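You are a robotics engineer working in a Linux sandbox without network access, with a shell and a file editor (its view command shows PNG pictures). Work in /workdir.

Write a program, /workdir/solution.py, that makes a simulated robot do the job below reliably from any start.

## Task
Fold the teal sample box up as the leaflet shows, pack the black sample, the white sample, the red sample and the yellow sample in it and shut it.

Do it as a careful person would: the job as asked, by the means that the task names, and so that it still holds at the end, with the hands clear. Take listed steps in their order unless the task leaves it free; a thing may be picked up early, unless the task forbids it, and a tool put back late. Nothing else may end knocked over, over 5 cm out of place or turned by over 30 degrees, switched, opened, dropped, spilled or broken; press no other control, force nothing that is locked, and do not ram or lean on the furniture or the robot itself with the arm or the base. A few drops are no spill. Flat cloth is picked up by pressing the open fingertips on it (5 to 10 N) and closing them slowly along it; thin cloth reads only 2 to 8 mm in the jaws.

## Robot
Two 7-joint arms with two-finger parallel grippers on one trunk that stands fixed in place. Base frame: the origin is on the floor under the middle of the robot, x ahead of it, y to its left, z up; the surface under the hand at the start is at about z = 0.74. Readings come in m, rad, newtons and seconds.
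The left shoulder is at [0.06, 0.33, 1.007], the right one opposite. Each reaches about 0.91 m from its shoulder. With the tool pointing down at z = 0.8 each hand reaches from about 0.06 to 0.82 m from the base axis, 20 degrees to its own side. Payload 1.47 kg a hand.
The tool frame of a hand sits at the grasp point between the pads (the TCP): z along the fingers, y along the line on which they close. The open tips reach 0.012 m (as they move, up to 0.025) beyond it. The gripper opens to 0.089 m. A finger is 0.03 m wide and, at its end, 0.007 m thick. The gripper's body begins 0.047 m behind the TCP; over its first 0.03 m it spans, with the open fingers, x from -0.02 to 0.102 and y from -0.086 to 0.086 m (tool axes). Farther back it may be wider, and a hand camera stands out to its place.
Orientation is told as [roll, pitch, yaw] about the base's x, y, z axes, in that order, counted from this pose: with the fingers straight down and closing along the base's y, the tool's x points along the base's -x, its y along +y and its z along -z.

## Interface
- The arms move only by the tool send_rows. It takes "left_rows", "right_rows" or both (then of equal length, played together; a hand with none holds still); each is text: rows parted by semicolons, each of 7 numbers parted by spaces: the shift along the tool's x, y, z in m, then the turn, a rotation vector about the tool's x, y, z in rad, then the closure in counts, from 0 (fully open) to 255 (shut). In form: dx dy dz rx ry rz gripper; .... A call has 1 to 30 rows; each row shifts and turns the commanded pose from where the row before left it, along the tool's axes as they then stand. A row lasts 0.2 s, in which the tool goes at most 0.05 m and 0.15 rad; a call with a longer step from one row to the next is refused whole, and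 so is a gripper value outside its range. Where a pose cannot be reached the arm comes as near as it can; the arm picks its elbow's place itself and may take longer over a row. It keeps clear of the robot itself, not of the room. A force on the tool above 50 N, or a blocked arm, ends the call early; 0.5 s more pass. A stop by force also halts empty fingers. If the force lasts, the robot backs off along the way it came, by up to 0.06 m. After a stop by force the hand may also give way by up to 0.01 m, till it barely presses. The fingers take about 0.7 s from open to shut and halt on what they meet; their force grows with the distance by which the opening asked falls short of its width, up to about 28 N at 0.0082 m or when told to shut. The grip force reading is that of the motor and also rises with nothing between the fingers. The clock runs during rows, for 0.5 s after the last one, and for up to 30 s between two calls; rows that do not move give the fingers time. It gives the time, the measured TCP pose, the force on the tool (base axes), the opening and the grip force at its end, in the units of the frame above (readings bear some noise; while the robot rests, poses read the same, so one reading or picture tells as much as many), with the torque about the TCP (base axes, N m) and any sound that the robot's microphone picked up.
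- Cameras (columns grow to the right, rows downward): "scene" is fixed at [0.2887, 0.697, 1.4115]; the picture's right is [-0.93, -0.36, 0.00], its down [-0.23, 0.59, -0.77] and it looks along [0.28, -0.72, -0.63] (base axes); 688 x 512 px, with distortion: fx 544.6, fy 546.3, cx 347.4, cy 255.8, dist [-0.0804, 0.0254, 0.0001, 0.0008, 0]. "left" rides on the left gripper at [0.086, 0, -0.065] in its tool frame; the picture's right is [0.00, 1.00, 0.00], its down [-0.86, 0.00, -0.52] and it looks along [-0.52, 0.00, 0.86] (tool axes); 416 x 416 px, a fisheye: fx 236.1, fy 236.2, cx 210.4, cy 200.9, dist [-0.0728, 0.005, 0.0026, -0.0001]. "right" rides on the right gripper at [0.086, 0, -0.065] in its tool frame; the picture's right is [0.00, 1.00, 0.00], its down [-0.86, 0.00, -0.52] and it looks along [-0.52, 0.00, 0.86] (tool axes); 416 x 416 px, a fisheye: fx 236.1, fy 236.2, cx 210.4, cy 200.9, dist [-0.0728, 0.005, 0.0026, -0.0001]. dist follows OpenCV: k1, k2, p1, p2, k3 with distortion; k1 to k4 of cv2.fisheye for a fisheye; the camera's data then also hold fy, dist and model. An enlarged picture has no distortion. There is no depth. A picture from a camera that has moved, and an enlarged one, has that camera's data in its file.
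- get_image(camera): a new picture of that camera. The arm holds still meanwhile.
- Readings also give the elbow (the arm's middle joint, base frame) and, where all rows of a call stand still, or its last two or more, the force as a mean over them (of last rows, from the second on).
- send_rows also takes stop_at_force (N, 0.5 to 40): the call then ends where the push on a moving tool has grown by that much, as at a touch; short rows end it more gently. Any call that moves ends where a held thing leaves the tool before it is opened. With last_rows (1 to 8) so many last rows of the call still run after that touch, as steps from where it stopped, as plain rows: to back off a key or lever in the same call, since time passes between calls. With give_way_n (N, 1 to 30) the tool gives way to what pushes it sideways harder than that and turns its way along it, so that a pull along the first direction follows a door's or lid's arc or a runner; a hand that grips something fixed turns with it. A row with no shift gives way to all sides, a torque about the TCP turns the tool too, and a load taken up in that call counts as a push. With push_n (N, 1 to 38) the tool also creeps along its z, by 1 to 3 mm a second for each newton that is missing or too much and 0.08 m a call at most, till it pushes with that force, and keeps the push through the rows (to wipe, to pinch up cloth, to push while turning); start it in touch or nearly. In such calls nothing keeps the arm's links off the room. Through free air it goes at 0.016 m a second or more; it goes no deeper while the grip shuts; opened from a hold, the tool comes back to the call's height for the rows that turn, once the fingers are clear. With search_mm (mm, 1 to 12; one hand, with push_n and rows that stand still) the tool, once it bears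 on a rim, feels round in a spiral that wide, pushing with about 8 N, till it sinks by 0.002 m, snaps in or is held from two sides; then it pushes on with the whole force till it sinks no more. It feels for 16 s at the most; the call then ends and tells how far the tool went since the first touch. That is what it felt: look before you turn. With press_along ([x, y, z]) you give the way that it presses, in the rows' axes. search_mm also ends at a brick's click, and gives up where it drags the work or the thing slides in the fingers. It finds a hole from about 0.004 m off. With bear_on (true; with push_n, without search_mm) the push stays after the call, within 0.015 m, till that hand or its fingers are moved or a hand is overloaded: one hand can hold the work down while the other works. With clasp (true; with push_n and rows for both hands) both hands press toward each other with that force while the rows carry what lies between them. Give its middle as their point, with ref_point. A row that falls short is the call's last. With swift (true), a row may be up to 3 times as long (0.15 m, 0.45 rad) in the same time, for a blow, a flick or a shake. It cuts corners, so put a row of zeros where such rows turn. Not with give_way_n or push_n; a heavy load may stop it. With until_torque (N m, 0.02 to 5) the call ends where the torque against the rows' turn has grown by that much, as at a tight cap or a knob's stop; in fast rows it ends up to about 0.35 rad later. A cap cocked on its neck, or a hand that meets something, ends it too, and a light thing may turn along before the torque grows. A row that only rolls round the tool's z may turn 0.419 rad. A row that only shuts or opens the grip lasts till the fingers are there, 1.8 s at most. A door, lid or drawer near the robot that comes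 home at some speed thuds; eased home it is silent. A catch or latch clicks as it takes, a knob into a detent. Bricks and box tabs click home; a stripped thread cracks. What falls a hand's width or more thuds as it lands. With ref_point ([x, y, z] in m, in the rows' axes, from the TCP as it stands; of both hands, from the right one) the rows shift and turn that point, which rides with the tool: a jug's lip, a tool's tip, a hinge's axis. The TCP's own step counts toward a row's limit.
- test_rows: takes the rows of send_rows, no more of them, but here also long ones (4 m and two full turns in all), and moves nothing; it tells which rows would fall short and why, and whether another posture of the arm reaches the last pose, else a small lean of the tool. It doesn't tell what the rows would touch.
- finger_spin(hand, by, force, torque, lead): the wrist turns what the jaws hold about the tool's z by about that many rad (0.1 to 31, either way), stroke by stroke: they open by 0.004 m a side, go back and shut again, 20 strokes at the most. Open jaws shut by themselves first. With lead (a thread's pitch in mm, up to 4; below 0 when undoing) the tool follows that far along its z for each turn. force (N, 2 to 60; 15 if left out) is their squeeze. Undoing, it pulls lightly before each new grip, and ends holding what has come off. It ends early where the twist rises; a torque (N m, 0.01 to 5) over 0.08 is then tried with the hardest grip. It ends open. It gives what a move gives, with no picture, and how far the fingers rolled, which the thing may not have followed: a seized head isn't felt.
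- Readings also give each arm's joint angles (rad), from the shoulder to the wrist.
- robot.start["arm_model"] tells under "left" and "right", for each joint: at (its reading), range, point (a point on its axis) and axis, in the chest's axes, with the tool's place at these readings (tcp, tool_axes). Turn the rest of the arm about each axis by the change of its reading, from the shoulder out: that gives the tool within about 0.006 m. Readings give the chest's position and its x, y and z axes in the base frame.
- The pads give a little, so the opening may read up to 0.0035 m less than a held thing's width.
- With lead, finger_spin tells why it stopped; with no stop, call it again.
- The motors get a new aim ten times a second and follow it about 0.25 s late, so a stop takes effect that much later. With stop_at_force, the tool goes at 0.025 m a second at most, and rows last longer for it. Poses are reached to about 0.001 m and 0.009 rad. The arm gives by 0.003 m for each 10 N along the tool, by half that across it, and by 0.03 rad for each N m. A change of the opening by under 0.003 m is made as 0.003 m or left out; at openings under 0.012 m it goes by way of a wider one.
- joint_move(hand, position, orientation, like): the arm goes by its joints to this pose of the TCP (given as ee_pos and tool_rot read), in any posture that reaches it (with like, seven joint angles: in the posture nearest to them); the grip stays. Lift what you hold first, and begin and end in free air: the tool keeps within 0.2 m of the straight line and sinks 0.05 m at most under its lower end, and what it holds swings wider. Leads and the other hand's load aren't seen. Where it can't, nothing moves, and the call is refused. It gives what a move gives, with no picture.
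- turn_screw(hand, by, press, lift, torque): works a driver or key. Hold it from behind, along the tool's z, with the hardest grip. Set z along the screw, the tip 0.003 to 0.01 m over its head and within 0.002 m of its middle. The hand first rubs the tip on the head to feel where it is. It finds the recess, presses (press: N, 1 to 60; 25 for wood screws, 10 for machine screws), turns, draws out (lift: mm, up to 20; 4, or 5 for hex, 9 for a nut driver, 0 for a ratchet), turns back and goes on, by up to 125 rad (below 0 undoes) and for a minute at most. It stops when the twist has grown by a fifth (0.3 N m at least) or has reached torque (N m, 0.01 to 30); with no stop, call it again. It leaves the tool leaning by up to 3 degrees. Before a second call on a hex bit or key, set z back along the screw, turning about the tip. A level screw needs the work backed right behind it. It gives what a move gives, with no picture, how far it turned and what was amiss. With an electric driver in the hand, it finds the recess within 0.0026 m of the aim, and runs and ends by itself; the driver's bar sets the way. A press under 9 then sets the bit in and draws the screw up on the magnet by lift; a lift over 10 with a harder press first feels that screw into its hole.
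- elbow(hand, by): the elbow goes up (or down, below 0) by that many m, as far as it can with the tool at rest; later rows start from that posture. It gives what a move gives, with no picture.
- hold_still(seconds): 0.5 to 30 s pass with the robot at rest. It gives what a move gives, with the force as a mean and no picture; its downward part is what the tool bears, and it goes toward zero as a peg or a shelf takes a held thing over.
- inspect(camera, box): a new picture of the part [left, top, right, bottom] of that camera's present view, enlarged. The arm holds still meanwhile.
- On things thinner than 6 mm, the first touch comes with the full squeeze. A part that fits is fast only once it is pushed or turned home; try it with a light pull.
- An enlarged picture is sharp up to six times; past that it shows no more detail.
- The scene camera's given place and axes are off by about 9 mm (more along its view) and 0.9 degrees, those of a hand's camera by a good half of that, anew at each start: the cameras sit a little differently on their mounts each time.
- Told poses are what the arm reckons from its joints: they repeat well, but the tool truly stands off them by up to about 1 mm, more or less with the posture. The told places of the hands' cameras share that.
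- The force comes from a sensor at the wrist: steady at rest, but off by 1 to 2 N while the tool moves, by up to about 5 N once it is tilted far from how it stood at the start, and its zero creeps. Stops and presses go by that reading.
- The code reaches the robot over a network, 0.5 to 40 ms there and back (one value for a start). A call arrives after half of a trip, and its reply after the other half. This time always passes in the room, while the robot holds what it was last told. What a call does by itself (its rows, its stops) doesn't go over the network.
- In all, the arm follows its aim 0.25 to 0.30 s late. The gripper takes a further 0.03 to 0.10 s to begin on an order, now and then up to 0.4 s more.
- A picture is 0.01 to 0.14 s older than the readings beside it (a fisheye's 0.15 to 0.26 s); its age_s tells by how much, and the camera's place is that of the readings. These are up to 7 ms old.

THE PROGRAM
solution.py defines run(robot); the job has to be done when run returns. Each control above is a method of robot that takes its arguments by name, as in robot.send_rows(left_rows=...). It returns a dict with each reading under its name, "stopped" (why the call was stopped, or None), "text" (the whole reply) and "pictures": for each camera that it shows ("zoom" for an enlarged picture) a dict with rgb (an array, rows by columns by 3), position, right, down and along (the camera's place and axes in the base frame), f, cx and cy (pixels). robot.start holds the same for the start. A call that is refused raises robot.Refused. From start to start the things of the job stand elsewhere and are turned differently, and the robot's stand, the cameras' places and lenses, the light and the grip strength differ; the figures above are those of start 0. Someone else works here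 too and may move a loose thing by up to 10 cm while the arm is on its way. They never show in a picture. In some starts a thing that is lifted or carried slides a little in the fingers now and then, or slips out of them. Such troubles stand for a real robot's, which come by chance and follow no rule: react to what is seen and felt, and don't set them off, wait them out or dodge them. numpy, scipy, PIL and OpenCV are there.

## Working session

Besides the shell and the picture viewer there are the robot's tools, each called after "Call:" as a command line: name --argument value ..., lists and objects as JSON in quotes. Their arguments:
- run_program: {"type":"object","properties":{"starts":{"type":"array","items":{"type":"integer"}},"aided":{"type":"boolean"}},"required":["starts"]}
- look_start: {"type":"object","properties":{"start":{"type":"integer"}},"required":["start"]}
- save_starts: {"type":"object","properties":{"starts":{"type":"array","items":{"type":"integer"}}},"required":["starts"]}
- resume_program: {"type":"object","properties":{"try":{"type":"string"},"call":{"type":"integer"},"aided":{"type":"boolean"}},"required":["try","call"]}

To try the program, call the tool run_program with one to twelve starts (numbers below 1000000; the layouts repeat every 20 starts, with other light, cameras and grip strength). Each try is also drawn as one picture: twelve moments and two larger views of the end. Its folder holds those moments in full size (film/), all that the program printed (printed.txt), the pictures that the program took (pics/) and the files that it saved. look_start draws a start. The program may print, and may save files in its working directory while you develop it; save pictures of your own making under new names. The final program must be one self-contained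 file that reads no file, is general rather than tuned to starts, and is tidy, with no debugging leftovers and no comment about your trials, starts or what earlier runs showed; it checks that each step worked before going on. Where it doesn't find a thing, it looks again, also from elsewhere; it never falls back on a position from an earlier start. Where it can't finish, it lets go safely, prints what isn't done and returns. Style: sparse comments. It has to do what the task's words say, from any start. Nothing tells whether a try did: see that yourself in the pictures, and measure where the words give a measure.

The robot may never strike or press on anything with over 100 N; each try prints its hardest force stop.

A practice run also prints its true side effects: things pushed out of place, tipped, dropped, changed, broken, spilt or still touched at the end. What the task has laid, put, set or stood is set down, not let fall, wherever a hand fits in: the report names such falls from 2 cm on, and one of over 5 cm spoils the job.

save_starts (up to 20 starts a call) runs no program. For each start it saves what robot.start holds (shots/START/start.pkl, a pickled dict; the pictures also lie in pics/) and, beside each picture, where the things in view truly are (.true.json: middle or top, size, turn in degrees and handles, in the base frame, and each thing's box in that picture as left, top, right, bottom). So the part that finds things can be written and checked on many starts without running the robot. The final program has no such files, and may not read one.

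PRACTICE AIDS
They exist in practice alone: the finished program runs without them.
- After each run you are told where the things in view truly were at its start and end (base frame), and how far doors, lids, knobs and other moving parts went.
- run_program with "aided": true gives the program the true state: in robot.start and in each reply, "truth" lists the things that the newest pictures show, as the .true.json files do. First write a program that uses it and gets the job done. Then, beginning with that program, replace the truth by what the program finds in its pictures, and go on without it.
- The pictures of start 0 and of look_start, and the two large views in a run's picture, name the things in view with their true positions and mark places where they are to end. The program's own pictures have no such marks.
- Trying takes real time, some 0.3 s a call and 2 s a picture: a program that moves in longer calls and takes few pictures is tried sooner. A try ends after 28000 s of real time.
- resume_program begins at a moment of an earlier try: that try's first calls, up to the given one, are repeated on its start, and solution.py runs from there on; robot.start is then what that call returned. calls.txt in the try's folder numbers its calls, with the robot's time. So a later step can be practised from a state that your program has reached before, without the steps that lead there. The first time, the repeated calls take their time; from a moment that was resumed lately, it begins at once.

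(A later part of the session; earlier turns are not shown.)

View /workdir/v/a.png

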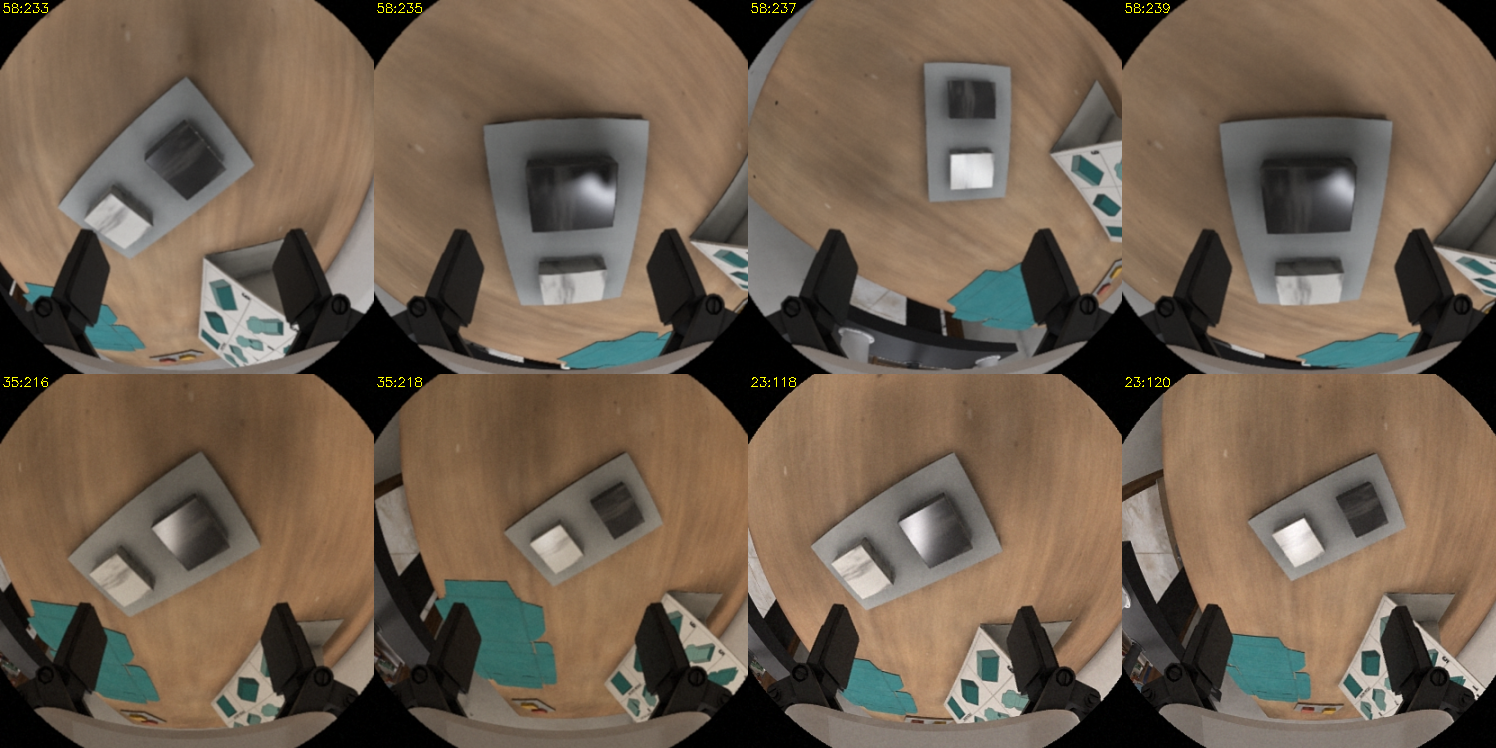

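```bash
cd /workdir && ls && wc -l *.py && cat mk.py
```

```text
cam.py
card.py
core.py
data.py
dev.py
devtruth.py
e1.py
e10.py
e11.py
e12.py
e13.py
e14.py
e15.py
e16.py
e17.py
e18.py
e19.py
e2.py
e20.py
e3.py
e4.py
e5.py
e6.py
e7.py
e8.py
e9.py
ed.py
geo.py
job.py
lib0.py
lib1.py
main.py
mk.py
mont.py
pics
prim.py
runs
shots
sight.py
solution.py
start0
sv.py
t1.py
t10.py
t2.py
t3.py
t4.py
t5.py
t6.py
t7.py
t8.py
t9.py
v
vt.py
x1.py
x2.py
x3.py
x4.py
    21 cam.py
    99 card.py
   273 core.py
    20 data.py
    86 dev.py
    23 devtruth.py
    17 e1.py
    19 e10.py
    29 e11.py
    25 e12.py
    15 e13.py
    15 e14.py
    24 e15.py
    19 e16.py
    40 e17.py
    15 e18.py
    28 e19.py
    22 e2.py
    27 e20.py
    37 e3.py
    27 e4.py
    27 e5.py
    20 e6.py
    51 e7.py
    39 e8.py
    17 e9.py
    13 ed.py
    20 geo.py
   749 job.py
   137 lib0.py
   128 lib1.py
    14 main.py
    10 mk.py
    10 mont.py
   121 prim.py
   315 sight.py
  1524 solution.py
    14 sv.py
    18 t1.py
     6 t10.py
    14 t2.py
    20 t3.py
    14 t4.py
    21 t5.py
    17 t6.py
    16 t7.py
    25 t8.py
     6 t9.py
    18 vt.py
    19 x1.py
     7 x2.py
    11 x3.py
    15 x4.py
  4317 total
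import sys,pickle,os
# mk.py truth|dev [last] [run call stage]
a=sys.argv[1:]; parts={'truth':['core','devtruth','job','dev'],'dev':['core','card','sight','job','dev'],'final':['core','card','sight','job','main']}[a[0]]
s=''.join(open(p+'.py').read() for p in parts)
if a[0]!='final':
    if os.environ.get('EXP'): s+=open(os.environ['EXP']).read()
    s+='LAST = %s\n'%(a[1] if len(a)>1 else 99)
    s+='RESUME = %r\n'%((int(a[3]),int(a[4]),pickle.load(open(a[2]+'/dump.pkl','rb'))['states'][int(a[3])]),) if len(a)>2 else 'RESUME = None\n'
else: s=''.join(l for l in s.splitlines(True) if 'self.note(' not in l)
open('solution.py','w').write(s); compile(s,'s','exec')
```

```bash
cd /workdir && cat core.py card.py
```

```text
"""Fold a roll-end mailer box, pack four samples in it and shut it. Lengths are in mm, angles in degrees."""
from collections import namedtuple
from contextlib import suppress
from functools import partial

import cv2
import numpy as np
from scipy.spatial.transform import Rotation

X, Y, UP = np.eye(3)
TABLE = 740.0
DOWN = np.diag([-1.0, 1.0, -1.0])
SIDE = {'left': 1, 'right': -1}
OTHER = {'left': 'right', 'right': 'left'}
OPEN = 88.0


class Trouble(Exception):
    pass


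def V(*a):
    return np.array(a, float)


def sin(a):
    return np.sin(np.radians(a))


def cos(a):
    return np.cos(np.radians(a))


def heading(v):
    return np.degrees(np.arctan2(v[1], v[0]))


def wrap(a, period=360):
    return (a + period / 2) % period - period / 2


def rot(axis, a):
    return Rotation.from_rotvec(np.asarray(axis, float) * np.radians(a)).as_matrix()


def rz(a):
    return rot(UP, a)


def lean(toward, a):
    return rot(np.cross(UP, toward), a)


def camera_toward(d):
    return rz(heading(-d))


def overhang(opening):
    """How far the fingertips reach beyond the TCP."""
    return np.sqrt(55.0 ** 2 - (opening / 2 - 9.0) ** 2) - 30.04


class Pose(namedtuple('Pose', 'p R opening')):
    def moved(self, d):
        return self._replace(p=self.p + d)

    def turned(self, about, R):
        return Pose(about + R @ (self.p - about), R @ self.R, self.opening)

    def opened(self, opening):
        return self._replace(opening=opening)

    def above(self, height):
        return self.moved(UP * max(0, TABLE + height + overhang(self.opening) - self.p[2]))


class Frame:
    """A frame on the table, mirrored where the lid lies to the robot's right."""

    def __init__(self, origin, R):
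        self.origin, self.R = np.asarray(origin, float), R
        self.mirror = 1 if np.linalg.det(R) > 0 else -1
        self.yaw = heading(R[:, 0])

    @staticmethod
    def flat(x, y, yaw=0.0, mirror=1):
        return Frame((x, y, TABLE), rz(yaw) @ np.diag([1.0, mirror, 1.0]))

    def world(self, q):
        return self.origin + np.asarray(q, float) @ self.R.T

    def local(self, p):
        return (np.asarray(p, float) - self.origin) @ self.R

    def moved(self, d):
        return Frame(self.origin + d, self.R)

    def turned(self, about, R):
        return Frame(about + R @ (self.origin - about), R @ self.R)

    def tip(self, q, Q, opening=0.0, finger=None):
        """Pose with the fingertips' middle at q, or else the pad's end of the finger that lies toward `finger`."""
        T = Q @ DOWN
        q = np.asarray(q, float) - T[:, 2] * overhang(opening)
        if finger is not None:
            q = q - np.sign(T[:, 1] @ finger) * T[:, 1] * opening / 2
        return Pose(self.world(q), self.R @ T @ np.diag([1.0, self.mirror, 1.0]), opening)


def shoulder(hand):
    return V(60, 330 * SIDE[hand], 1007)


def spare_reach(hand, pose):
    d = pose.p - 269 * pose.R[:, 2] - shoulder(hand)
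    along = d @ pose.R[:, 2]
    return 649 - np.hypot(along, np.sqrt(d @ d - along ** 2) - 76)


def within_reach(hand, pose):
    """The pose, drawn toward the shoulder as far as the arm's length asks."""
    back = (shoulder(hand) - pose.p) * (1, 1, 0)
    return pose.moved(back / np.linalg.norm(back) * 1.4 * max(0, 15 - spare_reach(hand, pose)))


def attitude(hand, pose, wrist=0.0):
    """Lean (a rotation vector) and yaw of a pose; the yaw is the one nearest to this angle of the last joint."""
    tilt = np.cross(UP, -pose.R[:, 2])
    size = np.linalg.norm(tilt)
    tilt = tilt / max(size, 1e-9) * np.degrees(np.arctan2(size, -pose.R[2, 2]))
    middle = heading(pose.p - shoulder(hand)) + SIDE[hand] * (172 + wrist)
    return np.r_[tilt, middle + wrap(heading((rot(tilt, -1) @ pose.R @ DOWN)[:, 0]) - middle)]


class Arms:
    """Moves the hands through absolute poses."""

    def __init__(self, robot):
        self.robot = robot
        self.now = dict(robot.start)
        self.aim = {h: self.pose(h) for h in SIDE}
        self.clicks = 0

    def call(self, name, **arguments):
        try:
            reply = getattr(self.robot, name)(**arguments)
        except self.robot.Refused as error:
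            raise Trouble(f'a call was refused: {error}')
        self.now.update(reply)
        self.clicks += reply['text'].count('click')
        return reply

    def pose(self, hand):
        R = Rotation.from_euler('xyz', self.now[hand + '_tool_rot']).as_matrix() @ DOWN
        return Pose(V(*self.now[hand + '_ee_pos']) * 1000, R, min(max(self.now[hand + '_grip_width'] * 1000, 0), OPEN))

    def force(self, hand):
        return V(*self.now[hand + '_ft_force'])

    def wait(self, seconds):
        self.call('hold_still', seconds=seconds)

    def path(self, hand, poses, step, turn):
        last = self.aim[hand]
        before = attitude(hand, last, np.degrees(self.now[hand + '_joint angles'][6]))
        path = []
        for pose in poses:
            after = attitude(hand, pose)
            change = after - before
            swing = np.linalg.norm(change[:3]) + abs(change[3])
            rows = int(np.ceil(max(np.linalg.norm(pose.p - last.p) / step, swing / turn, 1e-6)))
            for f in np.arange(1, rows + 1) / rows:
                a = before + f * change
                path.append(Pose(last.p + f * (pose.p - last.p), rot(a[:3], 1) @ rz(a[3]) @ DOWN,
                                 last.opening + f * (pose.opening - last.opening)))
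            last, before = pose, after
        return path

    def rows(self, hand, path):
        rows = []
        for a, b in zip([self.aim[hand]] + path, path):
            step = np.r_[a.R.T @ (b.p - a.p) / 1000, Rotation.from_matrix(a.R.T @ b.R).as_rotvec()]
            closure = int(np.clip(round((88.9 - b.opening) / 0.351), 0, 255)) if b.opening > 0.5 else 255
            rows.append(' '.join(f'{v:.6f}' for v in step) + f' {closure}')
        return '; '.join(rows)

    def go(self, hand, *poses, step=40.0, turn=7.5, touch=None, carrying=False):
        """Go through the poses; with `touch`, stop at that force and tell whether something was met."""
        poses = list(poses)
        path = self.path(hand, poses, step, turn)
        options = {'stop_at_force': touch} if touch else {}
        while path:
            part = path[:30]
            reply = self.call('send_rows', **{hand + '_rows': self.rows(hand, part)}, **options)
            stopped = reply['stopped']
            if not stopped and 'out of reach' not in reply['text']:
                self.aim[hand], path = part[-1], path[30:]
                continue
            row = min(int(stopped.split()[3]), len(part)) if stopped and stopped.split()[3].isdigit() else 1
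            self.aim[hand] = self.pose(hand).opened(part[row - 1].opening)
            if not stopped:
                raise Trouble(f'the {hand} hand cannot reach a pose')
            other, wanted = OTHER[hand], self.aim[OTHER[hand]]
            self.aim[other] = self.pose(other).opened(wanted.opening)
            if 'as much as was asked' not in stopped and 'left the tool' not in stopped:
                raise Trouble(stopped)
            # A stop sets both hands' aims to where they stand; a hand that held the card has to press again.
            if np.linalg.norm(wanted.p - self.aim[other].p) > 2.5:
                self.go(other, wanted, step=2)
            if 'as much as was asked' in stopped:
                return True
            if carrying:
                raise Trouble('a sample slipped out of the fingers')
            path = self.path(hand, path[row - 1:], step * 1.1, turn * 1.1)
        return False

    def shift(self, hand, d, **options):
        return self.go(hand, self.aim[hand].moved(d), **options)

    def grip(self, hand, opening):
        self.go(hand, self.aim[hand].opened(opening))

    def feel(self, hand, pose, step=5.0, limit=6):
        """Go slowly to a pose whose way has to be free."""
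        if self.go(hand, pose, step=step, touch=limit):
            raise Trouble(f'the {hand} hand met something on its way')

    def travel(self, hand, *poses, height, swing=80):
        way = [self.aim[hand].above(height)] + [pose.above(height) for pose in poses]
        self.go(hand, *way, poses[-1])
        if np.linalg.norm(self.pose(hand).p - self.aim[hand].p) > 4:
            self.aim[hand] = self.pose(hand).opened(poses[-1].opening)
            self.go(hand, poses[-1])
        self.unwind(hand, swing)

    def unwind(self, hand, limit):
        """Where the elbow has swung out beyond the limit, take the upright posture again, well above the work."""
        pose, joints = self.aim[hand], np.degrees(self.now[hand + '_joint angles'])
        bearing = SIDE[hand] * heading(pose.p - shoulder(hand))
        if max(abs(joints[0] + bearing), abs(joints[2])) > limit:
            like = np.radians([-bearing, -10, 0, joints[3], 0, 60, SIDE[hand] * attitude(hand, pose)[3] - 180 - bearing])
            self.go(hand, within_reach(hand, pose.above(220)))
            with suppress(Trouble):
                self.call('joint_move', hand=hand, position=self.now[hand + '_ee_pos'], orientation=self.now[hand + '_tool_rot'], like=like.tolist())
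                self.aim[hand] = self.pose(hand).opened(pose.opening)
            self.go(hand, pose)

    def settle(self, hand, pose):
        """Make up for the arm's giving way under load."""
        for _ in range(2):
            self.shift(hand, np.clip(pose.p - self.pose(hand).p, -4, 4), step=2)

    def press(self, hand, pose, newtons):
        self.feel(hand, pose.moved(12 * UP))
        self.wait(0.5)
        zero = self.force(hand)[2]
        if not self.go(hand, pose.moved(-6 * UP), step=1.5, touch=3):
            raise Trouble(f'the {hand} hand found nothing to press on')
        self.keep_pressing(hand, zero + newtons)
        return zero

    def keep_pressing(self, hand, reading):
        for _ in range(5):
            missing = reading - self.force(hand)[2]
            if abs(missing) < 1.5:
                break
            self.shift(hand, -UP * np.clip(missing / 3.3, -3, 3), step=1.5)

    def rub(self, hand, pose, reading):
        """Move over the table to a pose in short steps, keeping the downward push."""
        for part in self.path(hand, [pose], 8, 2):
            height = self.aim[hand].p[2] - np.clip((reading - self.force(hand)[2]) / 4, -3, 3)
            self.go(hand, part._replace(p=V(*part.p[:2], height)), step=5)

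ENDS = {'near': -1, 'far': 1}
Panel = namedtuple('Panel', 'parent hinge direction outline')


def band(y0, y1, half0, half1=None):
    return [(-half0, y0), (half0, y0), (half1 or half0, y1), (-(half1 or half0), y1)]


def blank():
    """The panels in the flat blank's frame: origin in the base's middle, y toward the lid, x away from the robot."""
    panels = {'base': Panel(None, (0, 76.5), -Y, band(76.5, -76.5, 86.3)),
              'front wall': Panel('base', (0, -76.5), -Y, band(-76.5, -124.5, 88)),
              'wall top': Panel('front wall', (0, -124.5), -Y, band(-124.5, -131.3, 84)),
              'inner wall': Panel('wall top', (0, -131.3), -Y, band(-131.3, -178, 82.4)),
              'back wall': Panel(None, (0, 76.5), Y, band(76.5, 124.6, 88)),
              'lid': Panel('back wall', (0, 124.6), Y, band(124.6, 267.7, 83)),
              'flap': Panel('lid', (0, 267.7), Y, band(267.7, 308.5, 77, 66.5))}
    for end, s in ENDS.items():
        for name, parent, hinge, direction, outline in (
                ('side', 'base', (86.3, 0), s * X, [(86.3, -74.5), (134.7, -74.5), (134.7, 74.5), (86.3, 74.5)]),
                ('front ear', end + ' side', (0, -73.2), -Y, [(90, -73.2), (133, -73.2), (133, -114.5), (123, -133.5), (90, -133.5)]),
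                ('back ear', end + ' side', (0, 73.2), Y, [(90, 73.2), (133, 73.2), (133, 109.5), (123, 128.5), (90, 128.5)]),
                ('wing', 'lid', (82, 0), s * X, [(82, 131), (92, 134), (101, 141), (113, 155), (122.6, 175), (122.6, 247), (82, 262)]),
                ('tab', 'inner wall', (0, -178), -Y, [(30, -178), (65, -178), (65, -181.3), (30, -181.3)])):
            panels[f'{end} {name}'] = Panel(parent, (s * hinge[0], hinge[1]), direction, [(s * x, y) for x, y in outline])
    return panels


class Card:
    """The blank as slabs of 3 mm card, teal on their faces and plain on their cut edges."""

    def __init__(self):
        self.panels = blank()
        self.names = list(self.panels)
        self.planes = np.tile(V(0, 0, 1, 3), (len(self.names), 9, 1))
        self.planes[:, 1] = 0, 0, -1, 0
        self.teal = np.ones((len(self.names), 9), bool)
        points = []
        for i, panel in enumerate(self.panels.values()):
            corners = np.c_[panel.outline, np.zeros(len(panel.outline))]
            for k, (a, b) in enumerate(zip(corners, np.roll(corners, -1, 0)), 2):
                length = np.linalg.norm(b - a)
                along = (b - a) / length
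                out = np.cross(along, UP) * np.sign(np.cross(along, UP) @ (a - corners.mean(0)))
                self.planes[i, k] = *out, out @ a
                self.teal[i, k] = self.covers((a + b) / 2 + 0.5 * out)
                points += [(i, *(a + d * along + z * UP), *along) for d in np.arange(2, length - 1, 4) for z in (0, 3)]
        points = np.array(points)
        self.owner, self.points, self.tangents = points[:, 0].astype(int), points[:, 1:4], points[:, 4:]

    def covers(self, q):
        return any(cv2.pointPolygonTest(np.float32(p.outline), (q[0], q[1]), False) > 0 for p in self.panels.values())

    def family(self, names):
        """Which panels move with these creases."""
        moved = set(names)
        for name, panel in self.panels.items():
            if panel.parent in moved:
                moved.add(name)
        return np.array([name in moved for name in self.names])

    def placed(self, state):
        box = frame_of(state)
        frames = {None: (box.R, box.origin)}
        for name, panel in self.panels.items():
            R, origin = frames[panel.parent]
            e, a, hinge = panel.direction, state.get(name, 0), V(*panel.hinge, 1.5)
            turn = np.eye(3) + (cos(a) - 1) * (np.outer(e, e) + np.outer(UP, UP)) + sin(a) * (np.outer(UP, e) - np.outer(e, UP))
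            frames[name] = R @ turn, origin + R @ (hinge - turn @ hinge)
        return [np.array([frames[name][k] for name in self.names]) for k in (0, 1)]

    def world(self, placed, which):
        owner = self.owner[which]
        return np.einsum('nij,nj->ni', placed[0][owner], self.points[which]) + placed[1][owner]

    def looks_teal(self, placed, eye, targets):
        normals = np.einsum('pij,pkj->pki', placed[0], self.planes[..., :3])
        room = self.planes[..., 3] + np.einsum('pki,pi->pk', normals, placed[1] - eye)
        rate = ((targets - eye) @ normals.reshape(-1, 3).T).reshape(-1, *room.shape) + 1e-12
        reach = room / rate
        entries = np.where(rate < 0, reach, -np.inf)
        entry = entries.max(2)
        entry[entry >= np.where(rate > 0, reach, np.inf).min(2)] = np.inf
        rays, first = np.arange(len(targets)), entry.argmin(1)
        return np.isfinite(entry[rays, first]) & self.teal[first, entries[rays, first].argmax(1)]

    def edges(self, view, state, wanted=None):
        """The outline points at which teal ends in this view, their places, and the way out of the teal."""
        placed = self.placed(state)
        which = np.flatnonzero(wanted[self.owner]) if wanted is not None else np.arange(len(self.owner))
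        which = which[view.sees(self.world(placed, which))]
        points = self.world(placed, which)
        across = np.cross(np.einsum('nij,nj->ni', placed[0][self.owner[which]], self.tangents[which]), points - view.p)
        across /= np.linalg.norm(across, axis=1, keepdims=True) + 1e-9
        a, b, c, d = (self.looks_teal(placed, view.p, points + k * across) for k in (-2.2, -0.2, 0.2, 2.2))
        keep = (a == b) & (b != c) & (c == d)
        return which[keep], points[keep], across[keep] * np.where(b[keep], 1, -1)[:, None]
```

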